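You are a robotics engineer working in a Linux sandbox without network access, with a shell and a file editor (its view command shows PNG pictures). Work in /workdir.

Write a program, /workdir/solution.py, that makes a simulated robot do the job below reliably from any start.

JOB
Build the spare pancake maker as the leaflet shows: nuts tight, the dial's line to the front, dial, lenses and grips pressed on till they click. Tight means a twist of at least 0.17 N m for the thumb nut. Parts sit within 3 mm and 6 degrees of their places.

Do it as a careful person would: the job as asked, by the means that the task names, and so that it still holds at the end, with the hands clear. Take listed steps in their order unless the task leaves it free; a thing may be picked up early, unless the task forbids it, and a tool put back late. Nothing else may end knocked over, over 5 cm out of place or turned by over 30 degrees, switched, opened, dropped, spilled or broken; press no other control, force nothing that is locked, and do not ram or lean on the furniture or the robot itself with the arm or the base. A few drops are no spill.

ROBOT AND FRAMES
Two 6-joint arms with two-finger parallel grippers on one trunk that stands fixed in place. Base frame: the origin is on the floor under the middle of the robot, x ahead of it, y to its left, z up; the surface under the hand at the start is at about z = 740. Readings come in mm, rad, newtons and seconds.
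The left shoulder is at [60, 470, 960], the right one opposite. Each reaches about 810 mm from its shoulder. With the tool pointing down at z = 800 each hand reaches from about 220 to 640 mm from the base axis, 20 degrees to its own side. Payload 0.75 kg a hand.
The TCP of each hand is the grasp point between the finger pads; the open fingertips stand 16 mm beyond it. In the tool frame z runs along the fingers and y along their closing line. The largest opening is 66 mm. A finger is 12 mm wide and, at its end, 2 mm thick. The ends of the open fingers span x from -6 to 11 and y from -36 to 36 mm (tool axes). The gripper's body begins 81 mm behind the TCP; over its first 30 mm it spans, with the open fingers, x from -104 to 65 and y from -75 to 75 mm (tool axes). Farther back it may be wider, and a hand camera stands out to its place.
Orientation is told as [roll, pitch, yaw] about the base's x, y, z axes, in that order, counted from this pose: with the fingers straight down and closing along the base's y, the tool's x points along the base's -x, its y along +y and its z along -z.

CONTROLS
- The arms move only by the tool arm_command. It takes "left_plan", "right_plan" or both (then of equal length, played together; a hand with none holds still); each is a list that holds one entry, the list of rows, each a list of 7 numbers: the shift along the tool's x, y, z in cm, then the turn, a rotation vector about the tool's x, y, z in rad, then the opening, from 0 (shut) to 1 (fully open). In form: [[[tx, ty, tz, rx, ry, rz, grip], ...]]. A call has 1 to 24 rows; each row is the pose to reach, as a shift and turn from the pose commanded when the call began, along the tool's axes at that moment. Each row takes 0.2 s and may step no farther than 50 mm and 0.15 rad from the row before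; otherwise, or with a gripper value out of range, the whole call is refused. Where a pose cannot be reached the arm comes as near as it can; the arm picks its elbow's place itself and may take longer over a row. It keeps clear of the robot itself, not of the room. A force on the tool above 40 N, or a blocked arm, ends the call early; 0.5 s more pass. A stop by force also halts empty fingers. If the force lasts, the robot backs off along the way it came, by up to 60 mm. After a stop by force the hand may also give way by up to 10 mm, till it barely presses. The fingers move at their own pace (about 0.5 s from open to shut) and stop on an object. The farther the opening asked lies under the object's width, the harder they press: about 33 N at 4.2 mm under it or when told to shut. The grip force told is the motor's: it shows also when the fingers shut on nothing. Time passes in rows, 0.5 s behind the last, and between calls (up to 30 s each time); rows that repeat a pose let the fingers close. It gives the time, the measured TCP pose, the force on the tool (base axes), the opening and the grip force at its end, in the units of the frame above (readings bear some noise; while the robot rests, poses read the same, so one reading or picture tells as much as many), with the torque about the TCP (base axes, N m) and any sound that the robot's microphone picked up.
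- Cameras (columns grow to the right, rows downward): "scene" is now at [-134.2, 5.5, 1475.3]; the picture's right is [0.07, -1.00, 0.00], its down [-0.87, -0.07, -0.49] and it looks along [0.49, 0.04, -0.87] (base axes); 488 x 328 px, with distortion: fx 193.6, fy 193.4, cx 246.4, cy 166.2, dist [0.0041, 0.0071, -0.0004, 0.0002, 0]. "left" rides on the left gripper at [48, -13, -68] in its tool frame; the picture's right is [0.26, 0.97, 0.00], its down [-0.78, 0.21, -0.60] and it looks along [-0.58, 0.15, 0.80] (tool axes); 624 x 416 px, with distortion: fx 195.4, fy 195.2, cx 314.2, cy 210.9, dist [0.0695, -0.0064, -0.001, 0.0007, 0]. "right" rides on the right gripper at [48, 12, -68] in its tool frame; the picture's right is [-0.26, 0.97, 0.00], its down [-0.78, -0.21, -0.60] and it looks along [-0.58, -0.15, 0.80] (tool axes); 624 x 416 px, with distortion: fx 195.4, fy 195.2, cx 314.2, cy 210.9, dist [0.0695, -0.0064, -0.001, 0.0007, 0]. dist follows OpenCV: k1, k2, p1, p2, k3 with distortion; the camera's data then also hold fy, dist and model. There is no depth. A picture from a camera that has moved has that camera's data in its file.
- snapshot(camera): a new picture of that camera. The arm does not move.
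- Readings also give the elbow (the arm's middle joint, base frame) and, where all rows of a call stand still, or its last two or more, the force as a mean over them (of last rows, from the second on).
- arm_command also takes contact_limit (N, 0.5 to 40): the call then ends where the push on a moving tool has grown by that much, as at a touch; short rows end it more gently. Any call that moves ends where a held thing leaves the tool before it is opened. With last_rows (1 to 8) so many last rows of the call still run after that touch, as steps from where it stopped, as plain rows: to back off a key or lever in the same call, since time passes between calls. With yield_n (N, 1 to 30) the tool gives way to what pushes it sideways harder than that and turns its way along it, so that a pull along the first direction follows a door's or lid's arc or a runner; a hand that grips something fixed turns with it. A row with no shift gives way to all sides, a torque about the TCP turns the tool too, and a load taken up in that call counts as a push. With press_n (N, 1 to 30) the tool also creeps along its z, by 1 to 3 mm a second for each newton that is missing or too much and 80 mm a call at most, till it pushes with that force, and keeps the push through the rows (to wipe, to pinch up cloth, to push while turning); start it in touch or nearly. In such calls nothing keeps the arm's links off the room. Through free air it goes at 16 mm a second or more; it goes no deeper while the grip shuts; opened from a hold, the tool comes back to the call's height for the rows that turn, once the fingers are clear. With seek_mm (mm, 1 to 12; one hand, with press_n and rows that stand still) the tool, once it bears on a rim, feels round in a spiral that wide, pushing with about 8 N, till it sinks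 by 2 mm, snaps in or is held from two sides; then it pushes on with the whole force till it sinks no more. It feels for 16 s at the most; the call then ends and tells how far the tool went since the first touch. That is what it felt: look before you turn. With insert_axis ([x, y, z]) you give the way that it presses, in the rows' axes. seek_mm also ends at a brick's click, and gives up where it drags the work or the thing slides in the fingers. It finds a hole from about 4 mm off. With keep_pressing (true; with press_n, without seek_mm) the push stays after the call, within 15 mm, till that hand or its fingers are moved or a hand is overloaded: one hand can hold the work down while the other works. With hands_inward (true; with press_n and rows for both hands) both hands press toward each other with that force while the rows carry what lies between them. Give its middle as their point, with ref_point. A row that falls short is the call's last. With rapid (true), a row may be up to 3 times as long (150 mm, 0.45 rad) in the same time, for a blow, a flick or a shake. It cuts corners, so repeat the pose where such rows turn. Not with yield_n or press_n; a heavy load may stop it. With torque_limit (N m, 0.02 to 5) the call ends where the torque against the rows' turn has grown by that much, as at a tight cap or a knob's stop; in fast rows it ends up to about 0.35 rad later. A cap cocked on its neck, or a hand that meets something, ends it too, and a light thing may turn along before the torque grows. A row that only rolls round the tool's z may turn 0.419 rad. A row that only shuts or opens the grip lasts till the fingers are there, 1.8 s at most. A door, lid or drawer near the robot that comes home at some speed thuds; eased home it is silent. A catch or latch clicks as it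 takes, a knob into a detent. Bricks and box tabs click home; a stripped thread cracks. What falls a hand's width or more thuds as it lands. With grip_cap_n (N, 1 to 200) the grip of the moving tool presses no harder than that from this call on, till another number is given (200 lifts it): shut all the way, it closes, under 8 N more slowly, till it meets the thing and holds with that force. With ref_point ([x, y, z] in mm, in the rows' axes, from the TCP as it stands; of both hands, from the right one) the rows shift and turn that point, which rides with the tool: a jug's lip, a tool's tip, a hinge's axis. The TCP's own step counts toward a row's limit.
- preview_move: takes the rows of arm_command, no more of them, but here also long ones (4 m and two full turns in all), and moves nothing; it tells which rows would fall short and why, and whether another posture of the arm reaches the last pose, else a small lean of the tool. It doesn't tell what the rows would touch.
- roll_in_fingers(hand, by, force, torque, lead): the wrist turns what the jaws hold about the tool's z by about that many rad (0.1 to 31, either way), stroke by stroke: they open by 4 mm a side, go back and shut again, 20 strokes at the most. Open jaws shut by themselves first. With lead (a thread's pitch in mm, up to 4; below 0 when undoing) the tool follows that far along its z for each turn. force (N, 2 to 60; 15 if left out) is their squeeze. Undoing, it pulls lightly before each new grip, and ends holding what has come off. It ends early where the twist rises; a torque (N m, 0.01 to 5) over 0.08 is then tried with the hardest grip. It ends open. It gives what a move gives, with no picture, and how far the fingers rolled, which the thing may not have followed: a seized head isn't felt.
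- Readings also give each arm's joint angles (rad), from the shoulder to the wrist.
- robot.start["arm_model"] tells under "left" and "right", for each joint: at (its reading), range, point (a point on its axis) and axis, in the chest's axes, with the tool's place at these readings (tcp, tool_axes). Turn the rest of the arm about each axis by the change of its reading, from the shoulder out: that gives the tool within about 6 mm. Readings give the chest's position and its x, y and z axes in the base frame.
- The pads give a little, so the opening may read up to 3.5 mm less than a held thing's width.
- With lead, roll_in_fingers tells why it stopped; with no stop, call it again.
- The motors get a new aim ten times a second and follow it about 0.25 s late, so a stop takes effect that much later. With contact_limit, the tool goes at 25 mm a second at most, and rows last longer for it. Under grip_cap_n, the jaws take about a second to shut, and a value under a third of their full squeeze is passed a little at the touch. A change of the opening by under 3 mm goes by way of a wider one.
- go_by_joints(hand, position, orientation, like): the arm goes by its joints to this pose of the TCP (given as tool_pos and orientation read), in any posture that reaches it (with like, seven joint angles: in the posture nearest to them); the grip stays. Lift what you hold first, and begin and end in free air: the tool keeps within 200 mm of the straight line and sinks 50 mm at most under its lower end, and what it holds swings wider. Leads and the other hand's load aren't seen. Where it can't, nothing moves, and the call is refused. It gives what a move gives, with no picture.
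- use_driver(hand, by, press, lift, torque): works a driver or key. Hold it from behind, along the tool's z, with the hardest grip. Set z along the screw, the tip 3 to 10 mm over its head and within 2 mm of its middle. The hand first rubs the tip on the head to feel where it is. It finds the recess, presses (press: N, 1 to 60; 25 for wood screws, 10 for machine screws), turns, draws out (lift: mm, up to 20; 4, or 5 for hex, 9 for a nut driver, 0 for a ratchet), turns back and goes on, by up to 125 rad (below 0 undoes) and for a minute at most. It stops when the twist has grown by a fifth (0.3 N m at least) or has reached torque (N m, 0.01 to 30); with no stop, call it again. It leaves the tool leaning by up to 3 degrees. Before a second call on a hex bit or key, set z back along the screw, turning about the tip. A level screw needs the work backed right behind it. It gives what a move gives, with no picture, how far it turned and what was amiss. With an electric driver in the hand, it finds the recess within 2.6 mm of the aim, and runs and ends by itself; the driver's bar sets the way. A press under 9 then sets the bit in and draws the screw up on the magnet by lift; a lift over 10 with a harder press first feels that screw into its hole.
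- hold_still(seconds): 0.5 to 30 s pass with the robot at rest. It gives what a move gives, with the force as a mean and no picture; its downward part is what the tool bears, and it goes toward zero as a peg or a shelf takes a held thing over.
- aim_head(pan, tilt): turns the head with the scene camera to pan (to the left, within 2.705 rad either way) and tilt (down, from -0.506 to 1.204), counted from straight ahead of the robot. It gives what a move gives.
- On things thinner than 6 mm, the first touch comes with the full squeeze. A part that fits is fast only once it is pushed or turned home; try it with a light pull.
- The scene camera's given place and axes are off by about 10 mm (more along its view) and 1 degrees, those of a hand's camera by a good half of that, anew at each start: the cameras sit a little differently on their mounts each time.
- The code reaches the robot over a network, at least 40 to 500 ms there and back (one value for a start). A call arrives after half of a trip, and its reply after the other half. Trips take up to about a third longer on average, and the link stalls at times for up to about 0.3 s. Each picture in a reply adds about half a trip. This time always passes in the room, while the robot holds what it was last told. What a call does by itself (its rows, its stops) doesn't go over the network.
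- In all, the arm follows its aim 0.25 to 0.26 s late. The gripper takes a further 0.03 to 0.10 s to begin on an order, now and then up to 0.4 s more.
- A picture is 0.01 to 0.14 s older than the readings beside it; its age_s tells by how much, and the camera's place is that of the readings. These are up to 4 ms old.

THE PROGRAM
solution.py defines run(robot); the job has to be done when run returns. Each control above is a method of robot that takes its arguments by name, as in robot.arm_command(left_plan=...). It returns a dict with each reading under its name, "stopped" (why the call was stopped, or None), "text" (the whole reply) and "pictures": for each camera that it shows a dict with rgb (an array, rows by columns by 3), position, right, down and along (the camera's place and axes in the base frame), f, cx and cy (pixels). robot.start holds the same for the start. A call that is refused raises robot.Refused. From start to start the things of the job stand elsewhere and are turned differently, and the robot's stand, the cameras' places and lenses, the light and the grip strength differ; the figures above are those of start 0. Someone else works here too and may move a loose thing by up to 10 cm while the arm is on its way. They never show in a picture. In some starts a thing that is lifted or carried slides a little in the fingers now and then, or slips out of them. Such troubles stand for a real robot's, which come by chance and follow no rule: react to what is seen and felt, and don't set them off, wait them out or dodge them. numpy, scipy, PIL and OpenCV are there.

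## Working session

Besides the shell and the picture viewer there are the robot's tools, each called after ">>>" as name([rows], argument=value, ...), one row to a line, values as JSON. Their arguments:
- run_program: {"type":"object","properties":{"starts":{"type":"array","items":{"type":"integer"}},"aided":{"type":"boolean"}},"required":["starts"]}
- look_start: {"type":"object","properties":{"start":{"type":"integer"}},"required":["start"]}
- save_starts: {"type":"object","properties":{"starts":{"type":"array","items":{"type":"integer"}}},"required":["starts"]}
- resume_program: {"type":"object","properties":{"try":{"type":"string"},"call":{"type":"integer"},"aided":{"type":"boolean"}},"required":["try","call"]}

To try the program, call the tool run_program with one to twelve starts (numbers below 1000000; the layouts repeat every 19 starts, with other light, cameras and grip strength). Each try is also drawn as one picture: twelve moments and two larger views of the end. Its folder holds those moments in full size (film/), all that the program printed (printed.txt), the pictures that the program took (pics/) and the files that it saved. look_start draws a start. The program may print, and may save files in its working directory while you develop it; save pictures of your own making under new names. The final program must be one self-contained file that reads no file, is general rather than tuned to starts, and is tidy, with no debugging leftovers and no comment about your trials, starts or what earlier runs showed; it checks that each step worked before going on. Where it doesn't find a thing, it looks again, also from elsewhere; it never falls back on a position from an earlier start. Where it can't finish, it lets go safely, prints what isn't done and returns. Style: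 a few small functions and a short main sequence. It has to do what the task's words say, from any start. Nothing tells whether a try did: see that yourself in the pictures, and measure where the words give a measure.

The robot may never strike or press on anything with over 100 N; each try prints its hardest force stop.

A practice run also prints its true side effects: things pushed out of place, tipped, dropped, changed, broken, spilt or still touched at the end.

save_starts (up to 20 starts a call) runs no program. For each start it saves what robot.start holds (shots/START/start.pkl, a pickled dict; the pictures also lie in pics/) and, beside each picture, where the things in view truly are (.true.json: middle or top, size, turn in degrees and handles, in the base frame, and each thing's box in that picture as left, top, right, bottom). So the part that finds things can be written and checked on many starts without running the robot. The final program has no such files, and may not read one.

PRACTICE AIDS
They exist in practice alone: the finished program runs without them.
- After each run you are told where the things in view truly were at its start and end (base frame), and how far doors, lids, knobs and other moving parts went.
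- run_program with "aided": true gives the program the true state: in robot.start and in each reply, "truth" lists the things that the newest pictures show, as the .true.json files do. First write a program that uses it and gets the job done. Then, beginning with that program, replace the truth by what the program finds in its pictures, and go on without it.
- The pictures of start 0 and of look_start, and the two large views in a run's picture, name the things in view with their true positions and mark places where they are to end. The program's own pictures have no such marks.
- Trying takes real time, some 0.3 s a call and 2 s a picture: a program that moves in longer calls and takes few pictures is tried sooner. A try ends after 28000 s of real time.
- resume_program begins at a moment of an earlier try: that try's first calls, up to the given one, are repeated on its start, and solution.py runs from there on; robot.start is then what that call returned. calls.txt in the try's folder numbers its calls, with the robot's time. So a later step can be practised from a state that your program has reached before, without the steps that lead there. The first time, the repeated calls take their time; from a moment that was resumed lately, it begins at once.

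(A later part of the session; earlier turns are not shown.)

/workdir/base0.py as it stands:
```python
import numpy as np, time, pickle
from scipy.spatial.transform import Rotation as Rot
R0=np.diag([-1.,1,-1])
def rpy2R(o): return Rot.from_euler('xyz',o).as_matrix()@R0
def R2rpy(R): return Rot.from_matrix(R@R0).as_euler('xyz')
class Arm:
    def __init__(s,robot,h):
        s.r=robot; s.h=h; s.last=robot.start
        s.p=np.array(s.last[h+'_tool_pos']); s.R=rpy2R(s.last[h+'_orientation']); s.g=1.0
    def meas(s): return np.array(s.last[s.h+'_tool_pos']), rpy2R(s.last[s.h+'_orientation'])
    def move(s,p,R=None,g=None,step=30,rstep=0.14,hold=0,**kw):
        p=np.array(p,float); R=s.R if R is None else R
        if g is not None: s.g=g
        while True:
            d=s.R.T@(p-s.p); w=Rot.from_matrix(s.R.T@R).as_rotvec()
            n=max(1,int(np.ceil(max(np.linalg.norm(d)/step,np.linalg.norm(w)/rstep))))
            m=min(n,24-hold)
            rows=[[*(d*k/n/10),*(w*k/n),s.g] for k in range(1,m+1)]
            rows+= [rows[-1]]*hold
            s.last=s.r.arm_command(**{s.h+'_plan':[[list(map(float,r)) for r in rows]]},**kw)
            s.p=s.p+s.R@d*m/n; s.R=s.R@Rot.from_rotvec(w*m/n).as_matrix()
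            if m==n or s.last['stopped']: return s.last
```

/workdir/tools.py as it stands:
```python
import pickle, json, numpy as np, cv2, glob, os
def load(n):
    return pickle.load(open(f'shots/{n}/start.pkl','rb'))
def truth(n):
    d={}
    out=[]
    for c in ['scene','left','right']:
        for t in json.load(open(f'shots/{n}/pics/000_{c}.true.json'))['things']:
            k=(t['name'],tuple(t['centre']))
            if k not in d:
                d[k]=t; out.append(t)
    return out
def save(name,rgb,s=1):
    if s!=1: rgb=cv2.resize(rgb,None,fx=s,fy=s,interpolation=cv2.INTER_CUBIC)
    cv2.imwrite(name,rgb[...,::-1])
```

```bash
cd /workdir; grep -i -v "arm_command$\|snapshot$" runs/004_start0/calls.txt; python3 -c "
from tools import *
from base0 import *
L=pickle.load(open('runs/004_start0/log.pkl','rb'))
for i,e in enumerate(L):
    h=e['h'];r=e['read']
    print(i,e['tag'],r['stopped'],np.round(e['cmd'][0]),np.round(np.array(r[h+'_tool_pos'])-e['cmd'][0],1),np.round(np.degrees(Rot.from_matrix(rpy2R(r[h+'_orientation'])@e['cmd'][1].T).as_rotvec()),1),r[h+'_ft_force'])
ims=[e['pic']['rgb'][::-1,::-1] for e in L[:12]]
save('v/a.png',np.vstack([np.hstack(ims[i*3:i*3+3]) for i in range(4)]))
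"
```

```text
0 leaf None [715. 265. 985.] [-7.1 -0.6 -8.5] [-0.3  1.3  0.3] [-6.5, 2.1, -1.2]
1 leaf None [715. 175. 985.] [-5.8 88.7 -4.3] [-0.6  0.7  0.2] [-0.4, -0.1, 1.2]
2 leaf None [715.  85. 985.] [ -6.5 176.3  -5.5] [-0.6  0.7  0.1] [1.0, 0.0, 1.1]
3 leaf None [715.   0. 985.] [ -7.9 256.4  -6.4] [-0.5  0.7  0. ] [1.5, 1.1, 0.3]
4 leaf None [700.  -0. 905.] [ -8.7 256.2 -18.5] [-0.2  1.6  0. ] [15.2, -5.1, -1.6]
5 leaf None [700.  85. 905.] [ -8.9 253.  -18.5] [-0.7  1.5  0.1] [12.1, -2.8, -1.2]
6 leaf None [700. 175. 905.] [ -9.2 252.6 -19. ] [-1.2  1.5  0.2] [11.7, -0.4, -1.3]
7 leaf None [700. 265. 905.] [-12.2 250.6 -19.6] [-1.6  1.6  0. ] [-4.5, -0.2, -2.4]
8 leaf None [690. 265. 830.] [ -7.  249.8  -3.4] [-1.5 -0.   0. ] [2.5, 0.2, 1.5]
9 leaf None [690. 175. 830.] [ -8.2 250.2  -4.8] [-1.1  0.2 -0.4] [-2.6, 0.2, 1.9]
10 leaf None [690.  85. 830.] [-12.4 251.   -4.6] [-0.9  0.6 -0.2] [-8.8, 3.8, 2.4]
11 leaf None [690.   0. 830.] [-11.6 250.5  -2.5] [-0.7  0.6 -0.2] [-10.1, 4.9, 1.3]
12 fuse None [549. 311. 790.] [ -5.2 247.6  -4.1] [-1.5 -0.3 -0. ] [-0.6, -0.8, 2.0]
13 fuse None [560. 308. 790.] [-11.3 250.6  -6.4] [-1.6  0.4 -0. ] [-8.6, -1.4, 0.1]
14 fuse None [567. 317. 790.] [ -9.4 244.8  -7.1] [-1.7  0.1 -0.8] [-5.4, -1.9, 1.0]
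15 fuse None [560. 326. 790.] [ -1.8 217.9 -11.9] [-1.5  0.2 -4.9] [8.4, -8.3, 0.5]
16 shield None [549. 220. 815.] [ -6.4 250.7   0. ] [-1.4 -0.3 -0.1] [0.1, 0.7, 2.6]
17 shield None [563. 201. 815.] [-10.6 251.5  -4.5] [-1.3  0.5  0.7] [-8.1, 0.8, 1.7]
18 shield None [549. 182. 815.] [ -9.3 252.3 -12.1] [-1.2  1.2  0.4] [9.5, 0.2, -3.2]
19 shield None [527. 189. 815.] [ -8.8 247.9 -10.7] [-1.1  0.9  0.2] [7.8, -1.0, -2.6]
20 element None [451. 428. 820.] [ 24.9 154.1  -7.7] [-1.6 -0.2 -0.3] [1.3, 0.3, 1.3]
21 element None [473. 421. 820.] [ 20.3 154.1 -12.5] [-1.7  0.8 -0.4] [-6.5, -1.9, 1.5]
22 element None [487. 440. 820.] [ 26.4 136.4 -12.6] [-1.9  0.3 -2.8] [-3.9, -7.5, 1.6]
23 element stopped in row 10 (left hand): the arm was blocked; the commanded pose is now the measured one [473. 459. 820.] [ 41.9  89.8 -17.2] [ -1.9   0.2 -14. ] [-2.2, -0.7, 1.0]
24 cover None [316. 369. 810.] [ 28.6 133.7 -11.9] [ -1.5  -0.8 -13.7] [1.4, 1.6, 3.4]
25 cover None [323. 360. 810.] [ 21.2 133.1 -13.2] [ -1.8   0.1 -13.5] [-4.3, -0.3, -0.2]
26 cover None [316. 351. 810.] [ 22.7 135.  -14.7] [ -1.6  -0.  -13.4] [3.1, 0.8, -1.6]
27 cover None [305. 354. 810.] [ 24.5 134.  -14.4] [ -1.8   0.1 -14.1] [3.7, -1.3, -3.4]
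28 dial None [306. 257. 805.] [  2.2 139.4  -6.8] [ -1.3  -0.7 -14. ] [1.4, 0.4, 2.6]
29 dial None [323. 252. 805.] [ -3.8 137.9 -10. ] [ -1.3  -0.3 -14. ] [-5.3, 2.5, 1.7]
30 dial None [333. 266. 805.] [ -1.3 131.5 -11.1] [ -1.2  -0.2 -14.5] [-4.2, 0.5, 1.0]
31 dial None [323. 280. 805.] [  5.  133.  -12.7] [ -1.4  -0.1 -14.7] [4.4, -0.8, -3.3]
32 red None [427. 271. 800.] [  2.8 111.1  -7.9] [ -1.1  -0.5 -13.8] [1.2, 0.8, 2.5]
33 red None [437. 257. 800.] [ -6.3 110.1 -10.8] [ -1.    0.2 -13.4] [-6.8, 1.6, 1.0]
34 red None [427. 243. 800.] [ -7.3 112.1 -15. ] [ -1.2   0.7 -13.3] [5.5, -1.1, -3.0]
35 red None [410. 248. 800.] [ -7.1 112.9 -14.4] [ -1.1   0.5 -14.1] [2.9, -2.5, -3.1]
36 thermo None [369. 184. 812.] [-17.  127.9  -5.6] [ -1.2  -0.6 -13.9] [1.4, 0.5, 3.0]
37 thermo None [380. 181. 812.] [-23.1 127.5  -8.2] [ -0.8  -0.  -13.8] [-3.5, 3.0, 0.6]
38 thermo None [387. 190. 812.] [-22.5 122.1  -8.9] [ -0.9  -0.1 -14.6] [-4.0, 1.2, 1.6]
39 thermo None [380. 199. 812.] [-16.8 122.7 -12.3] [ -0.9   0.3 -14.6] [4.3, -1.3, -3.4]
40 nut None [325. 133. 790.] [-25.6 139.4  -5.2] [ -1.   -0.7 -13.8] [1.3, -0.5, 3.3]
41 nut None [332. 124. 790.] [-34.1 140.5  -8. ] [ -0.6  -0.  -13.8] [-3.5, 3.3, 1.5]
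42 nut None [325. 115. 790.] [-32.3 141.2  -8. ] [ -0.8  -0.7 -13.5] [0.5, -0.2, 0.9]
43 nut None [314. 118. 790.] [-31.9 144.  -10.6] [ -0.6  -0.1 -13.6] [4.3, -2.9, -4.3]
44 panel None [399. -42. 835.] [-73.  130.4  -4.2] [ -0.7  -0.6 -14. ] [0.3, 1.3, 2.6]
45 panel None [421. -49. 835.] [-80.9 124.1  -7.1] [ -0.2   0.1 -14.4] [-5.1, 6.9, 0.6]
46 panel None [435. -30. 835.] [-74.7 118.1  -7. ] [ -0.5  -0.1 -14.8] [0.2, 0.0, 2.0]
47 panel None [421. -11. 835.] [-70.8 121.7 -14.9] [  0.    0.6 -14.7] [5.4, -6.9, -2.2]
48 housing None [536.   4. 850.] [-69.2  94.5  -7.9] [ -0.4   0.3 -14. ] [-7.9, 6.4, 1.4]
49 housing None [550. -15. 850.] [-72.5  95.1  -8.4] [ -0.4   0.3 -13.7] [-10.1, 9.5, 1.2]
50 housing None [536. -34. 850.] [-75.9  97.8 -12.3] [ -0.2   0.2 -13.3] [4.1, -3.8, 0.4]
51 housing None [514. -27. 850.] [-74.1 103.5 -18.2] [  0.2   0.8 -13.6] [8.6, -8.9, -1.9]
52 housing None [514.  -3. 900.] [-28.  -67.   -0.2] [-1.   0.7 -0.3] [7.9, 7.9, -1.4]
53 housing None [536.   4. 900.] [-51.  -74.5  -1. ] [-0.6  1.6 68.1] [-1.4, -1.6, -2.7]
54 housing None [550. -15. 900.] [-64.8 -55.4   9.1] [  0.2   1.2 131.7] [-3.5, -3.2, 0.8]
55 housing None [536. -34. 900.] [-49.5 -36.   -2.1] [  -1.4   -1.7 -164.7] [2.5, 2.8, -2.4]
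56 insul None [312. -64. 800.] [172.9  -8.4  53. ] [  -1.2   -1.5 -164.8] [-6.2, -6.2, -1.7]
57 insul None [319. -55. 800.] [162.  -27.6  47.8] [  -1.2   -1.2 -165.7] [11.0, 11.5, -1.9]
58 insul None [312. -46. 800.] [170.1 -40.9  48.8] [  0.4   2.1 145.6] [-3.2, -2.8, -2.8]
59 insul None [301. -49. 800.] [182.6 -37.7  48.8] [-1.1  1.3 74. ] [2.4, 1.1, -1.7]
60 grip None [ 272. -237.  805.] [220.7 153.2  65.7] [-0.9 -0.6 73.9] [-0.7, 1.3, 2.3]
61 grip None [ 283. -234.  805.] [212.6 154.8  59.6] [-1.  -0.1 73.6] [-0.2, -2.3, 1.0]
62 grip None [ 290. -243.  805.] [211.8 170.1  54.6] [-1.2  1.  74.1] [0.1, -1.6, 0.3]
63 grip None [ 283. -252.  805.] [225.6 174.   55.8] [-1.   0.3 74.3] [2.8, 2.0, 0.0]
64 plate None [ 640. -384.  880.] [-134.6  302.9  -17.1] [-1.1  1.4 74.2] [-1.8, -1.1, -2.4]
65 plate None [ 654. -365.  880.] [-158.5  297.   -17.7] [-1.1  1.  73. ] [5.4, 4.3, -3.7]
66 plate None [ 640. -346.  880.] [-165.1  272.9  -17.1] [-1.3  1.2 73.3] [9.9, 9.4, -2.3]
67 plate None [ 618. -353.  880.] [-147.4  260.9  -15.7] [-1.   0.9 73.6] [10.0, 10.4, -0.5]
68 ear1 None [ 637. -464.  810.] [-141.6  369.5   26.1] [-1.  -0.4 73.5] [1.0, 1.6, 2.5]
69 ear1 None [ 648. -461.  810.] [-151.9  373.7   20.2] [-1.5 -0.  73.3] [-0.8, -1.9, 0.9]
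70 ear1 None [ 655. -470.  810.] [-151.9  389.7   19.8] [-1.4  0.2 73.6] [-11.9, -11.2, -0.8]
71 ear1 None [ 648. -479.  810.] [-138.8  391.    14.3] [-1.2  0.7 73.8] [3.4, 3.5, 0.3]
72 ear2 None [ 615. -254.  810.] [-327.2  200.    29.4] [ -1.4  -0.7 104.6] [0.7, 1.1, 2.4]
73 ear2 None [ 626. -251.  810.] [-337.9  195.2   27.9] [ -1.5   0.7 175.3] [-1.0, -2.4, 1.6]
74 ear2 None [ 633. -260.  810.] [-342.7  203.5   27.7] [   0.3   -0.8 -113.8] [1.0, 1.3, 1.7]
75 ear2 None [ 626. -269.  810.] [-335.6  212.7   27.6] [ -0.1  -0.2 -42.7] [-0.7, -1.2, 0.9]
76 lug None [ 547. -294.  810.] [-259.2  233.2   53.5] [-1.00e-01  2.20e+00  1.02e+02] [1.0, -0.7, -4.6]
77 lug None [ 558. -291.  810.] [-271.7  230.6   53.8] [  2.1   2.1 173.5] [-0.3, 0.1, -3.8]
78 lug None [ 565. -300.  810.] [-279.5  241.2   54. ] [-2.50e+00  1.00e-01 -1.15e+02] [0.8, 2.9, -2.7]
79 lug None [ 558. -309.  810.] [-272.7  250.9   54.2] [ -1.7   1.3 -43.5] [1.1, 2.8, -3.4]
```

View /workdir/v/a.png

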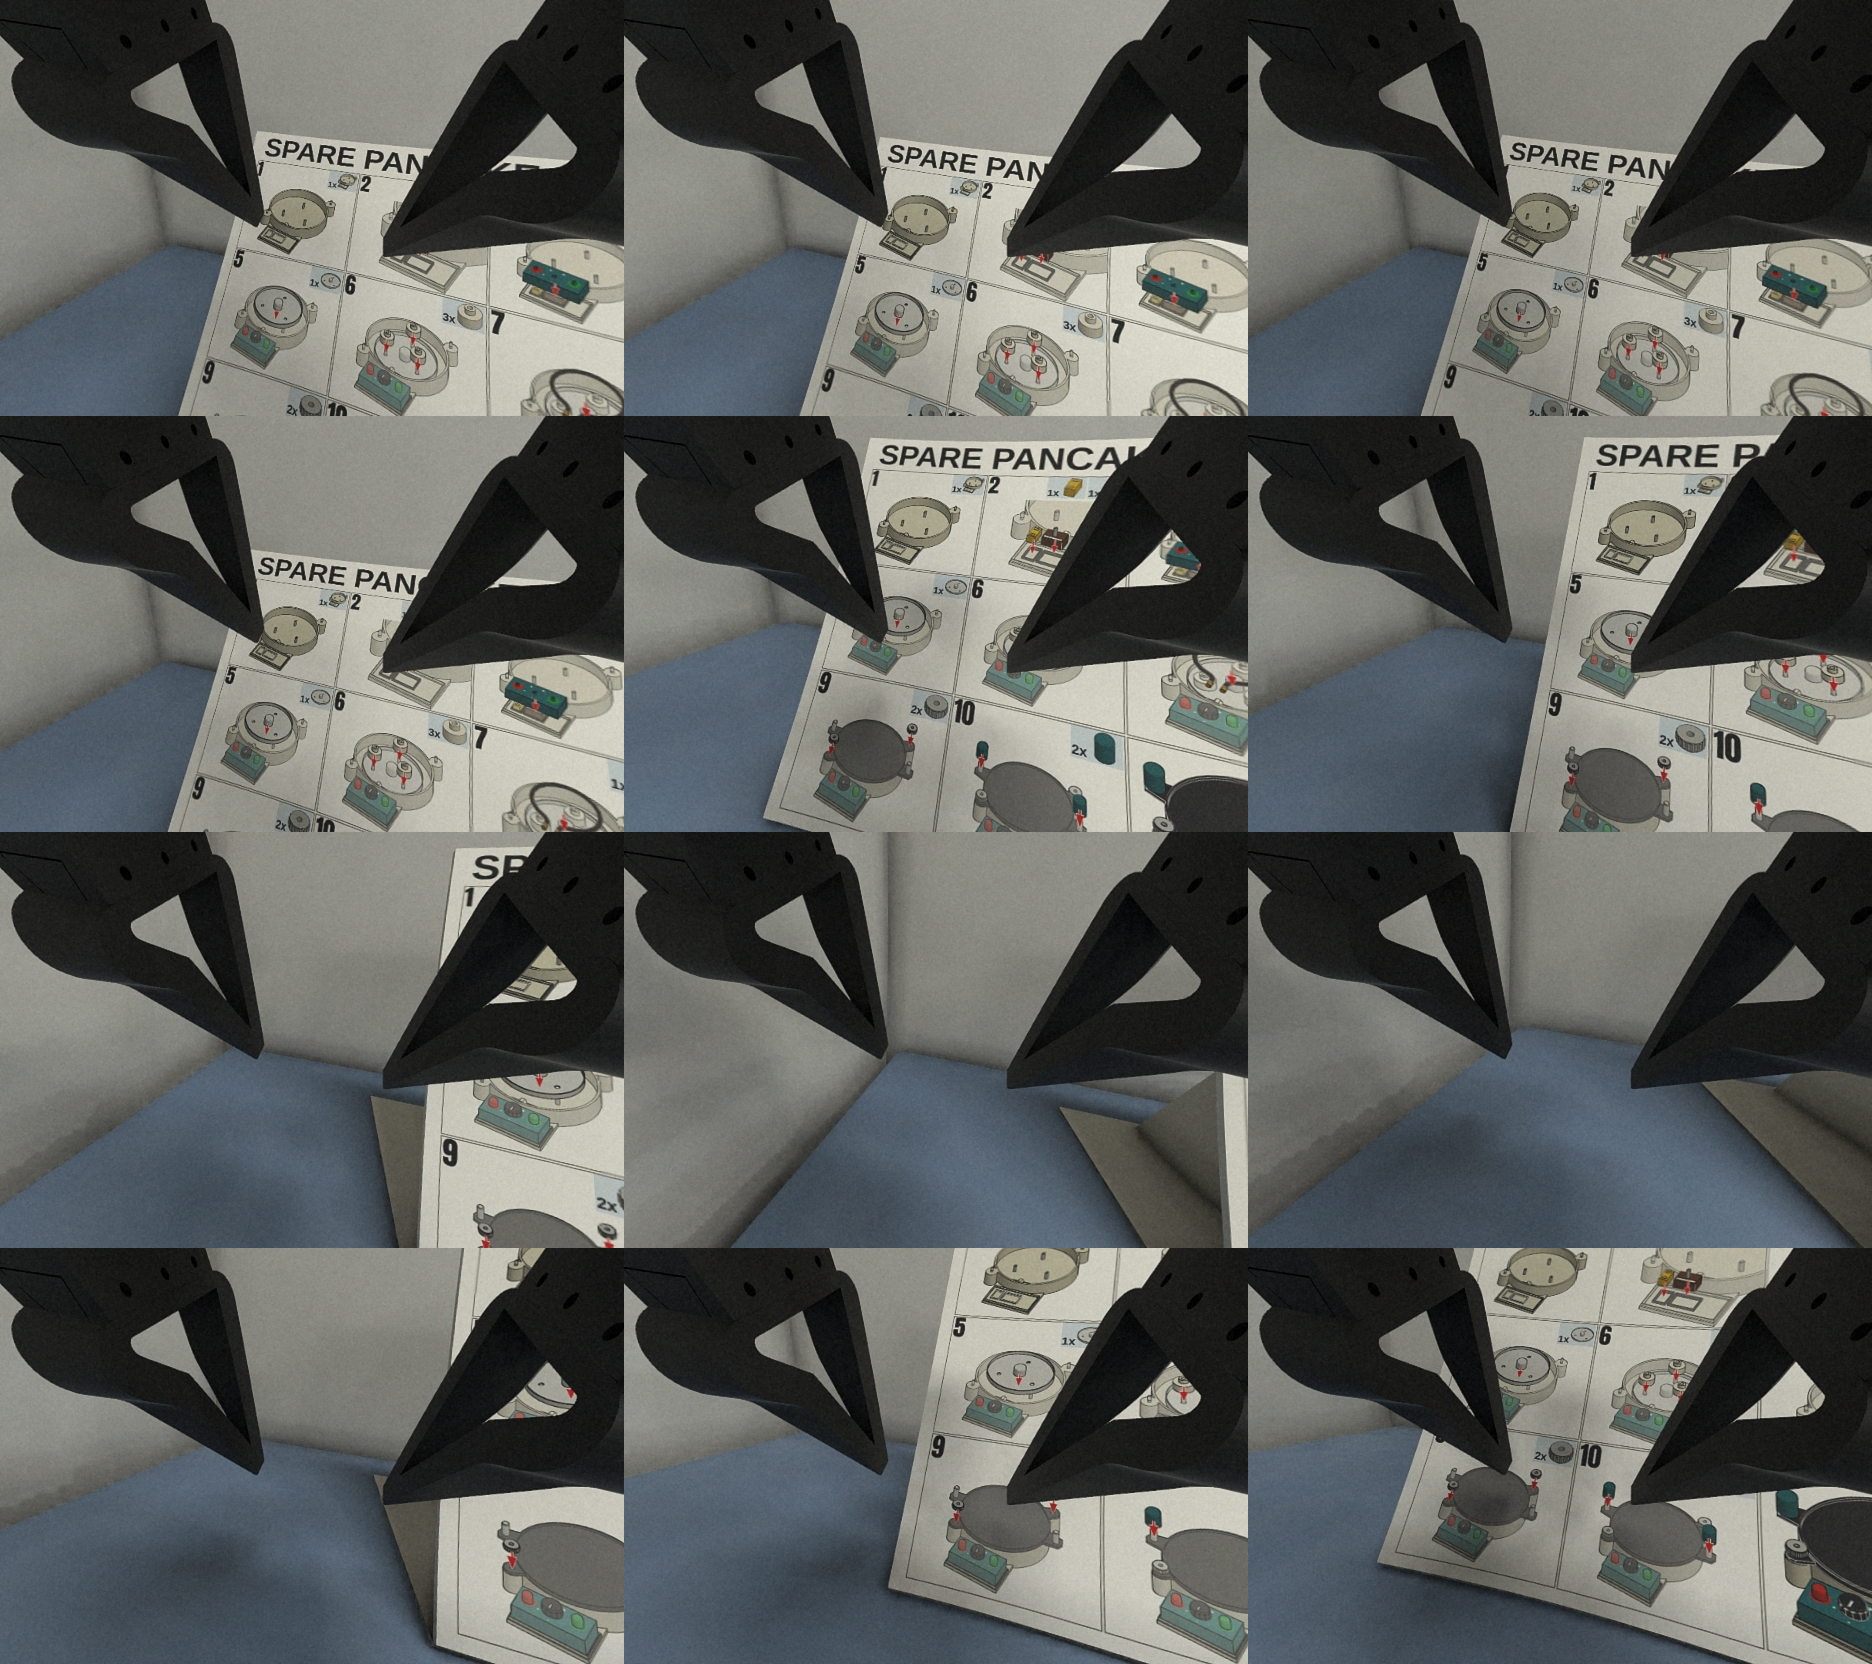

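```bash
cd /workdir; cat > base0.py <<'E'
import numpy as np, time, pickle
from scipy.spatial.transform import Rotation as Rot
R0=np.diag([-1.,1,-1])
def rpy2R(o): return Rot.from_euler('xyz',o).as_matrix()@R0
def R2rpy(R): return Rot.from_matrix(R@R0).as_euler('xyz')
def Rz(a): c,s=np.cos(a),np.sin(a); return np.array([[c,-s,0],[s,c,0],[0,0,1.]])
def Ry(a): c,s=np.cos(a),np.sin(a); return np.array([[c,0,s],[0,1.,0],[-s,0,c]])
def Rx(a): c,s=np.cos(a),np.sin(a); return np.array([[1.,0,0],[0,c,-s],[0,s,c]])
def lean(yaw,ln): return Rz(yaw)@Ry(-ln)@R0
SH={'left':np.array([60,470,960.]),'right':np.array([60,-470,960.])}
SG={'left':-1,'right':1}
L1=np.hypot(60,300); A1=np.arctan2(60,300); L2=300.; L3=199.7
LO=np.array([-3.054,-1.815,0.035,-3.054,-1.832,-3.054]); HI=np.array([3.054,1.2217,3.106,3.054,2.199,3.054])
def fk(h,q):
    s=SG[h]; B=Rz(s*q[0]); F=B@Ry(q[1]+q[2]); R=F@Rz(s*q[3])@Ry(q[4])@Rz(s*q[5])
    return SH[h]+B@Ry(q[1])@[60,0,300]+F[:,2]*L2+R[:,2]*L3,R
def ik(h,p,R):
    s=SG[h]; w=p-R[:,2]*L3-SH[h]; az=np.arctan2(w[1],w[0]); r=np.hypot(w[0],w[1]); d=np.linalg.norm(w)
    if d>L1+L2-0.5: return None
    bend=np.arccos((d*d-L1*L1-L2*L2)/(2*L1*L2))
    up=np.arctan2(r,w[2])-np.arctan2(L2*np.sin(bend),L1+L2*np.cos(bend))
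    M=(Rz(az)@Ry(up+bend)).T@R
    return np.array([s*az,up-A1,bend+A1,s*np.arctan2(M[1,2],M[0,2]),np.arccos(np.clip(M[2,2],-1,1)),s*np.arctan2(M[2,1],-M[2,0])])
def ok(h,p,R):
    q=ik(h,np.array(p,float),R); return q is not None and np.all(q>LO+0.03) and np.all(q<HI-0.03) and q[2]>0.35
class Arm:
    def __init__(s,robot,h):
        s.r=robot; s.h=h; s.last=robot.start
        s.p=np.array(s.last[h+'_tool_pos']); s.R=rpy2R(s.last[h+'_orientation']); s.g=1.0
    def meas(s): return np.array(s.last[s.h+'_tool_pos']), rpy2R(s.last[s.h+'_orientation'])
    def q(s): return np.delete(np.array(s.last[s.h+'_joint angles']),2)
    def jump(s,p,R):
        s.last=s.r.go_by_joints(hand=s.h,position=list(map(float,p)),orientation=list(map(float,R2rpy(R))),like=list(map(float,np.insert(ik(s.h,np.array(p,float),R),2,0))))
        s.p=np.array(p,float); s.R=R; return s.last
    def move(s,p,R=None,g=None,step=30,rstep=0.14,hold=0,**kw):
        p=np.array(p,float); R=s.R if R is None else R
        if g is not None: s.g=g
        if not ok(s.h,p,R): print('unreachable',p,R2rpy(R)); return None
        q0=ik(s.h,s.p,s.R); q1=ik(s.h,p,R)
        w=Rot.from_matrix(s.R.T@R).as_rotvec()
        if q0 is not None and w[2]*SG[s.h]*(q1[5]-q0[5])<-2:
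            n=np.linalg.norm(w); w=w*(n-2*np.pi)/n
        p0,Ra=s.p.copy(),s.R.copy()
        n=max(1,int(np.ceil(max(np.linalg.norm(p-p0)/step,np.linalg.norm(w)/rstep))))
        k0=0
        while k0<n:
            m=min(n-k0,20); rows=[]
            for k in range(k0+1,k0+m+1):
                pk=p0+(p-p0)*k/n; Rk=Ra@Rot.from_rotvec(w*k/n).as_matrix()
                rows.append([*(s.R.T@(pk-s.p)/10),*Rot.from_matrix(s.R.T@Rk).as_rotvec(),s.g])
            k0+=m
            if k0==n: rows+= [rows[-1]]*hold
            s.last=s.r.arm_command(**{s.h+'_plan':[[list(map(float,r)) for r in rows]]},**kw)
            s.p,s.R=pk,Rk
            extra=[l for l in s.last['text'].split('\n') if not l.startswith(('left_','right_','t:','chest','head','left joints','right joints'))]
            if extra: print('TEXT',s.h,extra)
            if s.last['stopped']:
                s.p,s.R=s.meas(); break
        return s.last
E
python3 -c "
from base0 import *
L=pickle.load(open('runs/004_start0/log.pkl','rb'))
for e in L[::6]:
    h=e['h'];r=e['read'];q=np.delete(r[h+'_joint angles'],2)
    p,R=fk(h,q); print(np.round(p-r[h+'_tool_pos'],1),np.round(ik(h,np.array(r[h+'_tool_pos']),rpy2R(r[h+'_orientation']))-q,3),q)
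print(L[1]['read']['text'][:600])
"
cat base0.py > solution.py; cat >> solution.py <<'E'
LOG=[]
def run(robot):
    L=Arm(robot,'left'); Rr=Arm(robot,'right')
    def snap(a,tag):
        r=robot.snapshot(camera=a.h); LOG.append(dict(tag=tag,h=a.h,read={k:v for k,v in a.last.items() if k!='pictures'},pic=r['pictures'][a.h],truth=r['truth'],cmd=(a.p.copy(),a.R.copy())))
    Rr.move([350,-400,1000],rpy2R([0,0,0]))
    L.move([560,200,1000],lean(-0.3,0.9))
    for z,x in [(1000,700),(920,690),(850,670)]:
        for y in ([200,110,20] if z!=920 else [20,110,200]):
            if L.move([x,y,z],lean(-0.4,1.0),hold=1): snap(L,f'leaf')
    L.move([560,200,950],lean(0,0))
    def around(a,tag,c,z,back,yaws):
        for yw in yaws:
            p=np.array([c[0]+back*np.cos(yw),c[1]+back*np.sin(yw),z])
            az=np.arctan2(*(p-SH[a.h])[1::-1])
            for ln in np.arange(0,0.9,0.05):
                R=Rz(az)@Ry(-ln)@Rz(yw-az)@R0
                if ok(a.h,p,R) and ok(a.h,[*p[:2],max(z,850)],R): break
            else: print('skip',tag,yw); continue
            if np.linalg.norm(p[:2]-a.p[:2])>60:
                a.move([*a.p[:2],max(a.p[2],850)]); a.move([*p[:2],max(z,850)],R)
            a.move(p,R,hold=1); snap(a,tag)
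    LY=[-2.9,-1.7,-0.5,0.9]
    around(L,'fuse',[557,317],785,10,LY)
    around(L,'shield',[543,201],815,20,LY[::-1])
    around(L,'element',[467,440],815,20,[-2.4,-1.2,0,1.2])
    around(L,'cover',[313,360],810,10,LY[::-1])
    around(L,'dial',[318,266],805,15,LY[::2])
    around(L,'red',[422,257],790,15,LY[::-2])
    around(L,'thermo',[377,190],812,10,LY)
    around(L,'nut',[322,124],785,10,LY[::-2])
    around(L,'panel',[410,-35],835,20,LY)
    around(L,'housing',[520,-15],850,20,LY[::-1])
    L.move([400,100,900],lean(0,0))
    L.move([400,350,1000],rpy2R([0,0,0]))
    RY=[2.9,1.7,0.5,-0.9]
    Rr.move([400,-200,1000],lean(1.4,0))
    around(Rr,'housing',[520,-15],870,20,RY)
    around(Rr,'insul',[309,-55],800,10,RY[::-2])
    around(Rr,'grip',[280,-243],805,10,RY[::2])
    around(Rr,'plate',[600,-365],860,20,[-1.2,0,1.2,2.4])
    for tag,c in [('ear1',[645,-470]),('ear2',[623,-260]),('lug',[555,-300])]:
        around(Rr,tag,c,805,10,[-1.5,0,1.5])
    Rr.move([400,-350,1000],rpy2R([0,0,0]))
    pickle.dump(LOG,open('log.pkl','wb'))
E
```

```text
[ 0.3  0.5 -0.7] [ 0.001 -0.013  0.024 -0.001 -0.013  0.004] [ 0.363  1.026  0.278 -0.201  1.297  0.37 ]
[ 0.2 -0.3  0.4] [ 0.     0.     0.001 -0.003  0.     0.004] [ 0.075  0.703  1.194 -0.038  0.67   0.105]
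[ 0.2  0.2 -0.4] [ 0.    -0.001 -0.     0.001  0.002  0.   ] [-0.192  0.707  1.442  0.031  0.991 -2.71 ]
[ 0.4 -0.   0.2] [-0.    -0.     0.002  0.001 -0.001  0.002] [ 0.065  0.656  1.471  0.026  1.033 -1.194]
[0.9 0.3 0.2] [ 0.002 -0.001  0.003 -0.004 -0.001  0.007] [-0.138  0.185  2.347  0.054  0.602  0.827]
[ 0.4  0.3 -0.1] [ 0.002 -0.001  0.002 -0.001 -0.001  0.003] [ 0.244  0.187  2.37   0.04   0.579 -0.042]
[ 0.3 -0.  -0.3] [-0.    -0.002  0.002  0.002 -0.001 -0.001] [ 0.487  0.26   2.178  0.023  0.688 -2.274]
[ 0.4 -0.6  0.1] [-0.001 -0.001  0.003  0.001 -0.002 -0.   ] [ 0.742  0.295  2.248  0.007  0.581 -0.75 ]
[ 0.1 -0.7 -0. ] [-0.001 -0.     0.001 -0.     0.002  0.002] [0.737 0.827 1.004 0.01  1.309 1.738]
Traceback (most recent call last):
  File "<string>", line 6, in <module>
    p,R=fk(h,q); print(np.round(p-r[h+'_tool_pos'],1),np.round(ik(h,np.array(r[h+'_tool_pos']),rpy2R(r[h+'_orientation']))-q,3),q)
                                                               ~~~~~~~~~~~~~~~~~~~~~~~~~~~~~~~~~~~~~~~~~~~~~~~~~~~~~~~~~~~^~
TypeError: unsupported operand type(s) for -: 'NoneType' and 'float'
```

>>> run_program(starts=[0])

```text
start 0: the program crashed; ended at 6 s after 4 calls; force stops 0; side effects: none; picture: runs/005_start0/film.png
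truly, at the start (base frame, mm): pancake maker housing middle [508.0, -20.0, 769.0], turned -80.0 degrees; thermostat middle [377.0, 190.0, 760.0], turned -145.0 degrees; heat fuse middle [557.0, 317.0, 748.0], turned -18.0 degrees; control cover middle [313.0, 360.0, 758.0], turned 109.0 degrees; heat shield middle [543.0, 201.0, 752.0], turned -102.0 degrees; insulator middle [464.0, -252.0, 753.0], turned 27.0 degrees; insulator middle [383.0, -213.0, 753.0], turned 105.0 degrees; insulator middle [309.0, -55.0, 753.0], turned 167.0 degrees; heating element middle [467.0, 440.0, 764.0], turned -107.0 degrees; hot plate middle [634.0, -365.0, 755.0], turned 96.0 degrees; heat dial middle [318.0, 266.0, 748.0], turned -73.0 degrees; red lens middle [422.0, 257.0, 748.0], turned -8.0 degrees; green lens middle [303.0, 167.0, 748.0], turned -110.0 degrees; thumb nut middle [322.0, 124.0, 747.0], turned 114.0 degrees; handle grip middle [404.0, -276.0, 757.0], turned -100.0 degrees; thumb nut middle [438.0, -196.0, 747.0], turned -64.0 degrees
truly, at the end (base frame, mm): pancake maker housing middle [508.0, -20.0, 769.0], turned -80.0 degrees; thermostat middle [377.0, 190.0, 760.0], turned -145.0 degrees; heat fuse middle [557.0, 317.0, 748.0], turned -18.0 degrees; control cover middle [313.0, 360.0, 758.0], turned 109.0 degrees; heat shield middle [543.0, 201.0, 752.0], turned -102.0 degrees; insulator middle [464.0, -252.0, 753.0], turned 27.0 degrees; insulator middle [383.0, -213.0, 753.0], turned 105.0 degrees; insulator middle [309.0, -55.0, 753.0], turned 167.0 degrees; heating element middle [467.0, 440.0, 764.0], turned -107.0 degrees; hot plate middle [634.0, -365.0, 755.0], turned 96.0 degrees; heat dial middle [318.0, 266.0, 748.0], turned -73.0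 degrees; thumb nut middle [322.0, 124.0, 747.0], turned 114.0 degrees; handle grip middle [404.0, -276.0, 757.0], turned -100.0 degrees; thumb nut middle [438.0, -196.0, 747.0], turned -64.0 degrees; handle grip middle [280.0, -243.0, 757.0], turned -63.0 degrees; leaflet middle [767.0, 142.0, 873.0], turned -89.0 degrees
Traceback (most recent call last):
  File "solution.py", line 69, in run
    if L.move([x,y,z],lean(-0.4,1.0),hold=1): snap(L,f'leaf')
                                              ~~~~^^^^^^^^^^^
  File "solution.py", line 64, in snap
    r=robot.snapshot(camera=a.h); LOG.append(dict(tag=tag,h=a.h,read={k:v for k,v in a.last.items() if k!='pictures'},pic=r['pictures'][a.h],truth=r['truth'],cmd=(a.p.copy(),a.R.copy())))
                                                                                                                                                   ~^^^^^^^^^
KeyError: 'truth'
```

>>> run_program(starts=[0], aided=true)

```text
start 0: the program ran to its end; ended at 220 s after 168 calls; force stops 0; side effects: none; picture: runs/006_start0/film.png
truly, at the start (base frame, mm): pancake maker housing middle [508.0, -20.0, 769.0], turned -80.0 degrees; thermostat middle [377.0, 190.0, 760.0], turned -145.0 degrees; heat fuse middle [557.0, 317.0, 748.0], turned -18.0 degrees; control cover middle [313.0, 360.0, 758.0], turned 109.0 degrees; heat shield middle [543.0, 201.0, 752.0], turned -102.0 degrees; insulator middle [464.0, -252.0, 753.0], turned 27.0 degrees; insulator middle [383.0, -213.0, 753.0], turned 105.0 degrees; insulator middle [309.0, -55.0, 753.0], turned 167.0 degrees; heating element middle [467.0, 440.0, 764.0], turned -107.0 degrees; hot plate middle [634.0, -365.0, 755.0], turned 96.0 degrees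; heat dial middle [318.0, 266.0, 748.0], turned -73.0 degrees; red lens middle [422.0, 257.0, 748.0], turned -8.0 degrees; green lens middle [303.0, 167.0, 748.0], turned -110.0 degrees; thumb nut middle [322.0, 124.0, 747.0], turned 114.0 degrees; handle grip middle [404.0, -276.0, 757.0], turned -100.0 degrees; thumb nut middle [438.0, -196.0, 747.0], turned -64.0 degrees
truly, at the end (base frame, mm): pancake maker housing middle [508.0, -20.0, 769.0], turned -80.0 degrees; thermostat middle [377.0, 190.0, 760.0], turned -145.0 degrees; heat fuse middle [557.0, 317.0, 748.0], turned -18.0 degrees; control cover middle [313.0, 360.0, 758.0], turned 109.0 degrees; heat shield middle [543.0, 201.0, 752.0], turned -102.0 degrees; insulator middle [464.0, -252.0, 753.0], turned 27.0 degrees; insulator middle [383.0, -213.0, 753.0], turned 105.0 degrees; insulator middle [309.0, -55.0, 753.0], turned 167.0 degrees; heating element middle [467.0, 440.0, 764.0], turned -107.0 degrees; hot plate middle [634.0, -365.0, 755.0], turned 96.0 degrees; heat dial middle [318.0, 266.0, 748.0], turned -73.0 degrees; red lens middle [422.0, 257.0, 748.0], turned -8.0 degrees; thumb nut middle [322.0, 124.0, 747.0], turned 114.0 degrees; handle grip middle [404.0, -276.0, 757.0], turned -100.0 degrees; thumb nut middle [438.0, -196.0, 747.0], turned -64.0 degrees; handle grip middle [280.0, -243.0, 757.0], turned -63.0 degrees
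unreachable [ 700.   20. 1000.] [ 8.32667268e-17 -1.00000000e+00 -4.00000000e-01]
unreachable [690.  20. 920.] [ 8.32667268e-17 -1.00000000e+00 -4.00000000e-01]
unreachable [670.  20. 850.] [ 8.32667268e-17 -1.00000000e+00 -4.00000000e-01]
TEXT left ['left hand out of reach, approached as far as the arm can: row 7 (row 7: joint 4 at its end (1 is at the shoulder); short by 11.0 mm and 0.087 rad)']
TEXT left ['left hand out of reach, approached as far as the arm can: row 4 (row 4: joint 4, 6 at its end (1 is at the shoulder); short by 9.0 mm and 0.175 rad)']
TEXT left ['left hand out of reach, approached as far as the arm can: row 1 (row 1: joint 4, 6 at its end (1 is at the shoulder); short by 6.0 mm and 0.14 rad)']
TEXT left ['left hand out of reach, approached as far as the arm can: row 6 (row 6: joint 4 at its end (1 is at the shoulder); short by 3.0 mm and 0.087 rad)']
TEXT left ['left hand out of reach, approached as far as the arm can: row 2 (row 2: joint 4 at its end (1 is at the shoulder); short by 3.0 mm and 0.14 rad)']
TEXT left ['left hand out of reach, approached as far as the arm can: row 1 (row 1: joint 4 at its end (1 is at the shoulder); short by 27.0 mm and 0.052 rad)']
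TEXT left ['left hand out of reach, approached as far as the arm can: row 1 (row 1: joint 4 at its end (1 is at the shoulder); short by 9.0 mm and 0.0 rad)']
TEXT left ['left hand out of reach, approached as far as the arm can: row 1 (row 1: joint 4 at its end (1 is at the shoulder); short by 25.0 mm and 0.035 rad)']
TEXT left ['left hand out of reach, approached as far as the arm can: row 2 (row 2: joint 4 at its end (1 is at the shoulder); short by 20.0 mm and 0.14 rad)']
TEXT left ['left hand out of reach, approached as far as the arm can: row 8 (row 8: joint 4 at its end (1 is at the shoulder); short by 1.0 mm and 0.14 rad)']
TEXT left ['left hand out of reach, approached as far as the arm can: row 3 (row 3: joint 4 at its end (1 is at the shoulder); short by 18.0 mm and 0.07 rad)']
TEXT left ['left hand out of reach, approached as far as the arm can: row 4 (row 4: joint 4 at its end (1 is at the shoulder); short by 2.0 mm and 0.14 rad)']
TEXT left ['left hand out of reach, approached as far as the arm can: row 7 (row 7: joint 5 at its end (1 is at the shoulder); short by 16.0 mm and 0.0 rad)']
```

```bash
cd /workdir; python3 -c "
from tools import *
from base0 import *
L=pickle.load(open('runs/006_start0/log.pkl','rb'))
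print([(i,e['tag']) for i,e in enumerate(L)])
for i,e in enumerate(L[22:34]):
    h=e['h'];r=e['read']
    print(i+22,e['tag'],np.round(np.array(r[h+'_tool_pos'])-e['cmd'][0],1),r[h+'_joint angles'])
ims=[e['pic']['rgb'][::-1,::-1] for e in L[:6]]
save('v/a.png',np.vstack([np.hstack(ims[i*2:i*2+2]) for i in range(3)]),1.3)
"
```

```text
[(0, 'leaf'), (1, 'leaf'), (2, 'leaf'), (3, 'leaf'), (4, 'leaf'), (5, 'leaf'), (6, 'fuse'), (7, 'fuse'), (8, 'fuse'), (9, 'fuse'), (10, 'shield'), (11, 'shield'), (12, 'shield'), (13, 'shield'), (14, 'element'), (15, 'element'), (16, 'element'), (17, 'element'), (18, 'cover'), (19, 'cover'), (20, 'cover'), (21, 'cover'), (22, 'dial'), (23, 'dial'), (24, 'red'), (25, 'red'), (26, 'thermo'), (27, 'thermo'), (28, 'thermo'), (29, 'thermo'), (30, 'nut'), (31, 'nut'), (32, 'panel'), (33, 'panel'), (34, 'panel'), (35, 'panel'), (36, 'housing'), (37, 'housing'), (38, 'housing'), (39, 'housing'), (40, 'housing'), (41, 'housing'), (42, 'housing'), (43, 'housing'), (44, 'insul'), (45, 'insul'), (46, 'grip'), (47, 'grip'), (48, 'plate'), (49, 'plate'), (50, 'plate'), (51, 'plate'), (52, 'ear1'), (53, 'ear1'), (54, 'ear1'), (55, 'ear2'), (56, 'ear2'), (57, 'ear2'), (58, 'lug'), (59, 'lug'), (60, 'lug')]
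22 dial [308.2  87.7  42. ] [0.239, 0.717, 0.0, 1.211, 3.06, -1.005, -1.986]
23 dial [258.8  82.8  26.3] [0.264, 0.684, 0.0, 1.328, 3.054, -0.937, 0.443]
24 red [88.4  1.1 24.4] [0.456, 0.579, 0.0, 1.593, 2.979, -0.775, 2.094]
25 red [93.  56.9 10.7] [0.403, 0.565, 0.0, 1.672, 2.988, -0.721, -0.546]
26 thermo [151.8 184.4  23.9] [0.237, 0.443, 0.0, 1.751, 3.049, -0.731, -1.958]
27 thermo [131.9 195.2  13.2] [0.236, 0.438, 0.0, 1.801, 3.044, -0.698, -0.763]
28 thermo [118.  183.4  11.6] [0.255, 0.435, 0.0, 1.813, 3.032, -0.689, 0.469]
29 thermo [127.  162.   19.3] [0.272, 0.442, 0.0, 1.77, 3.03, -0.726, 1.885]
30 nut [191.  307.1  23.9] [0.089, 0.475, 0.0, 1.808, 3.061, -0.644, 1.689]
31 nut [198.6 343.1  20.7] [0.045, 0.476, 0.0, 1.82, 3.068, -0.62, -0.956]
32 panel [101.7 507.5  20.4] [0.03, 0.307, 0.0, 1.899, 3.063, -0.717, -1.105]
33 panel [ 73.4 510.9  12.7] [0.061, 0.321, 0.0, 1.899, 3.058, -0.771, -0.136]
```

View /workdir/v/a.png

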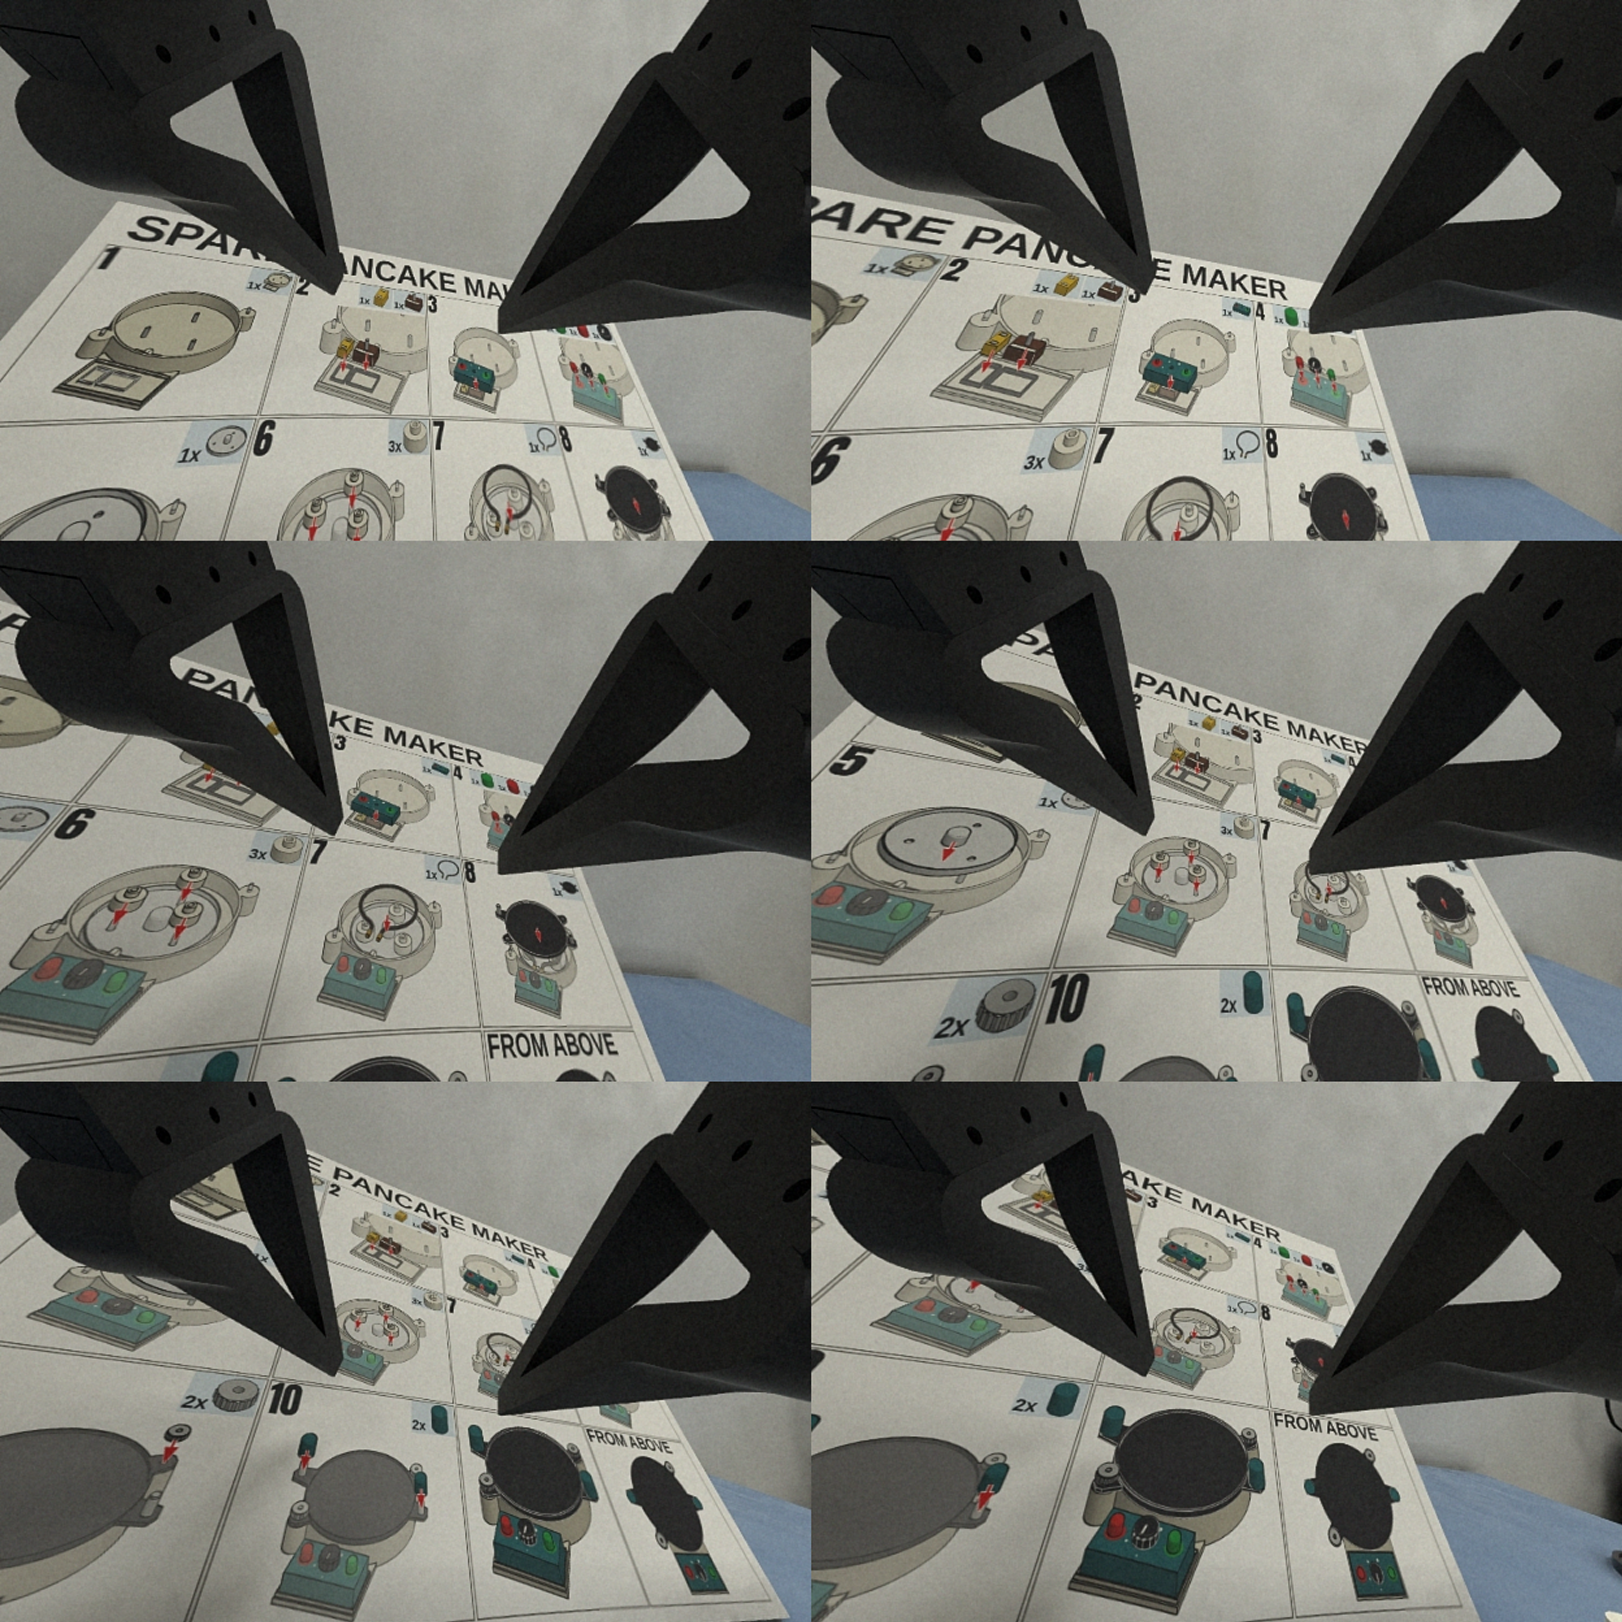

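```bash
cd /workdir; python3 -c "
from tools import *
L=pickle.load(open('runs/006_start0/log.pkl','rb'))
I=lambda i:L[i]['pic']['rgb'][::-1,::-1]
c=[I(1)[205:335,80:230],I(2)[250:380,225:375],I(5)[245:375,190:340],I(1)[225:355,320:470]]
save('v/a.png',np.vstack([np.hstack(c[:2]),np.hstack(c[2:])]),4.5)
ims=[I(i) for i in (40,41,42,43,44,46)]
save('v/b.png',np.vstack([np.hstack(ims[i*2:i*2+2]) for i in range(3)]),1.2)
ims=[I(i) for i in (49,52,53,54,56,59)]
save('v/c.png',np.vstack([np.hstack(ims[i*2:i*2+2]) for i in range(3)]),1.2)
"
```

```text
(no output)
```

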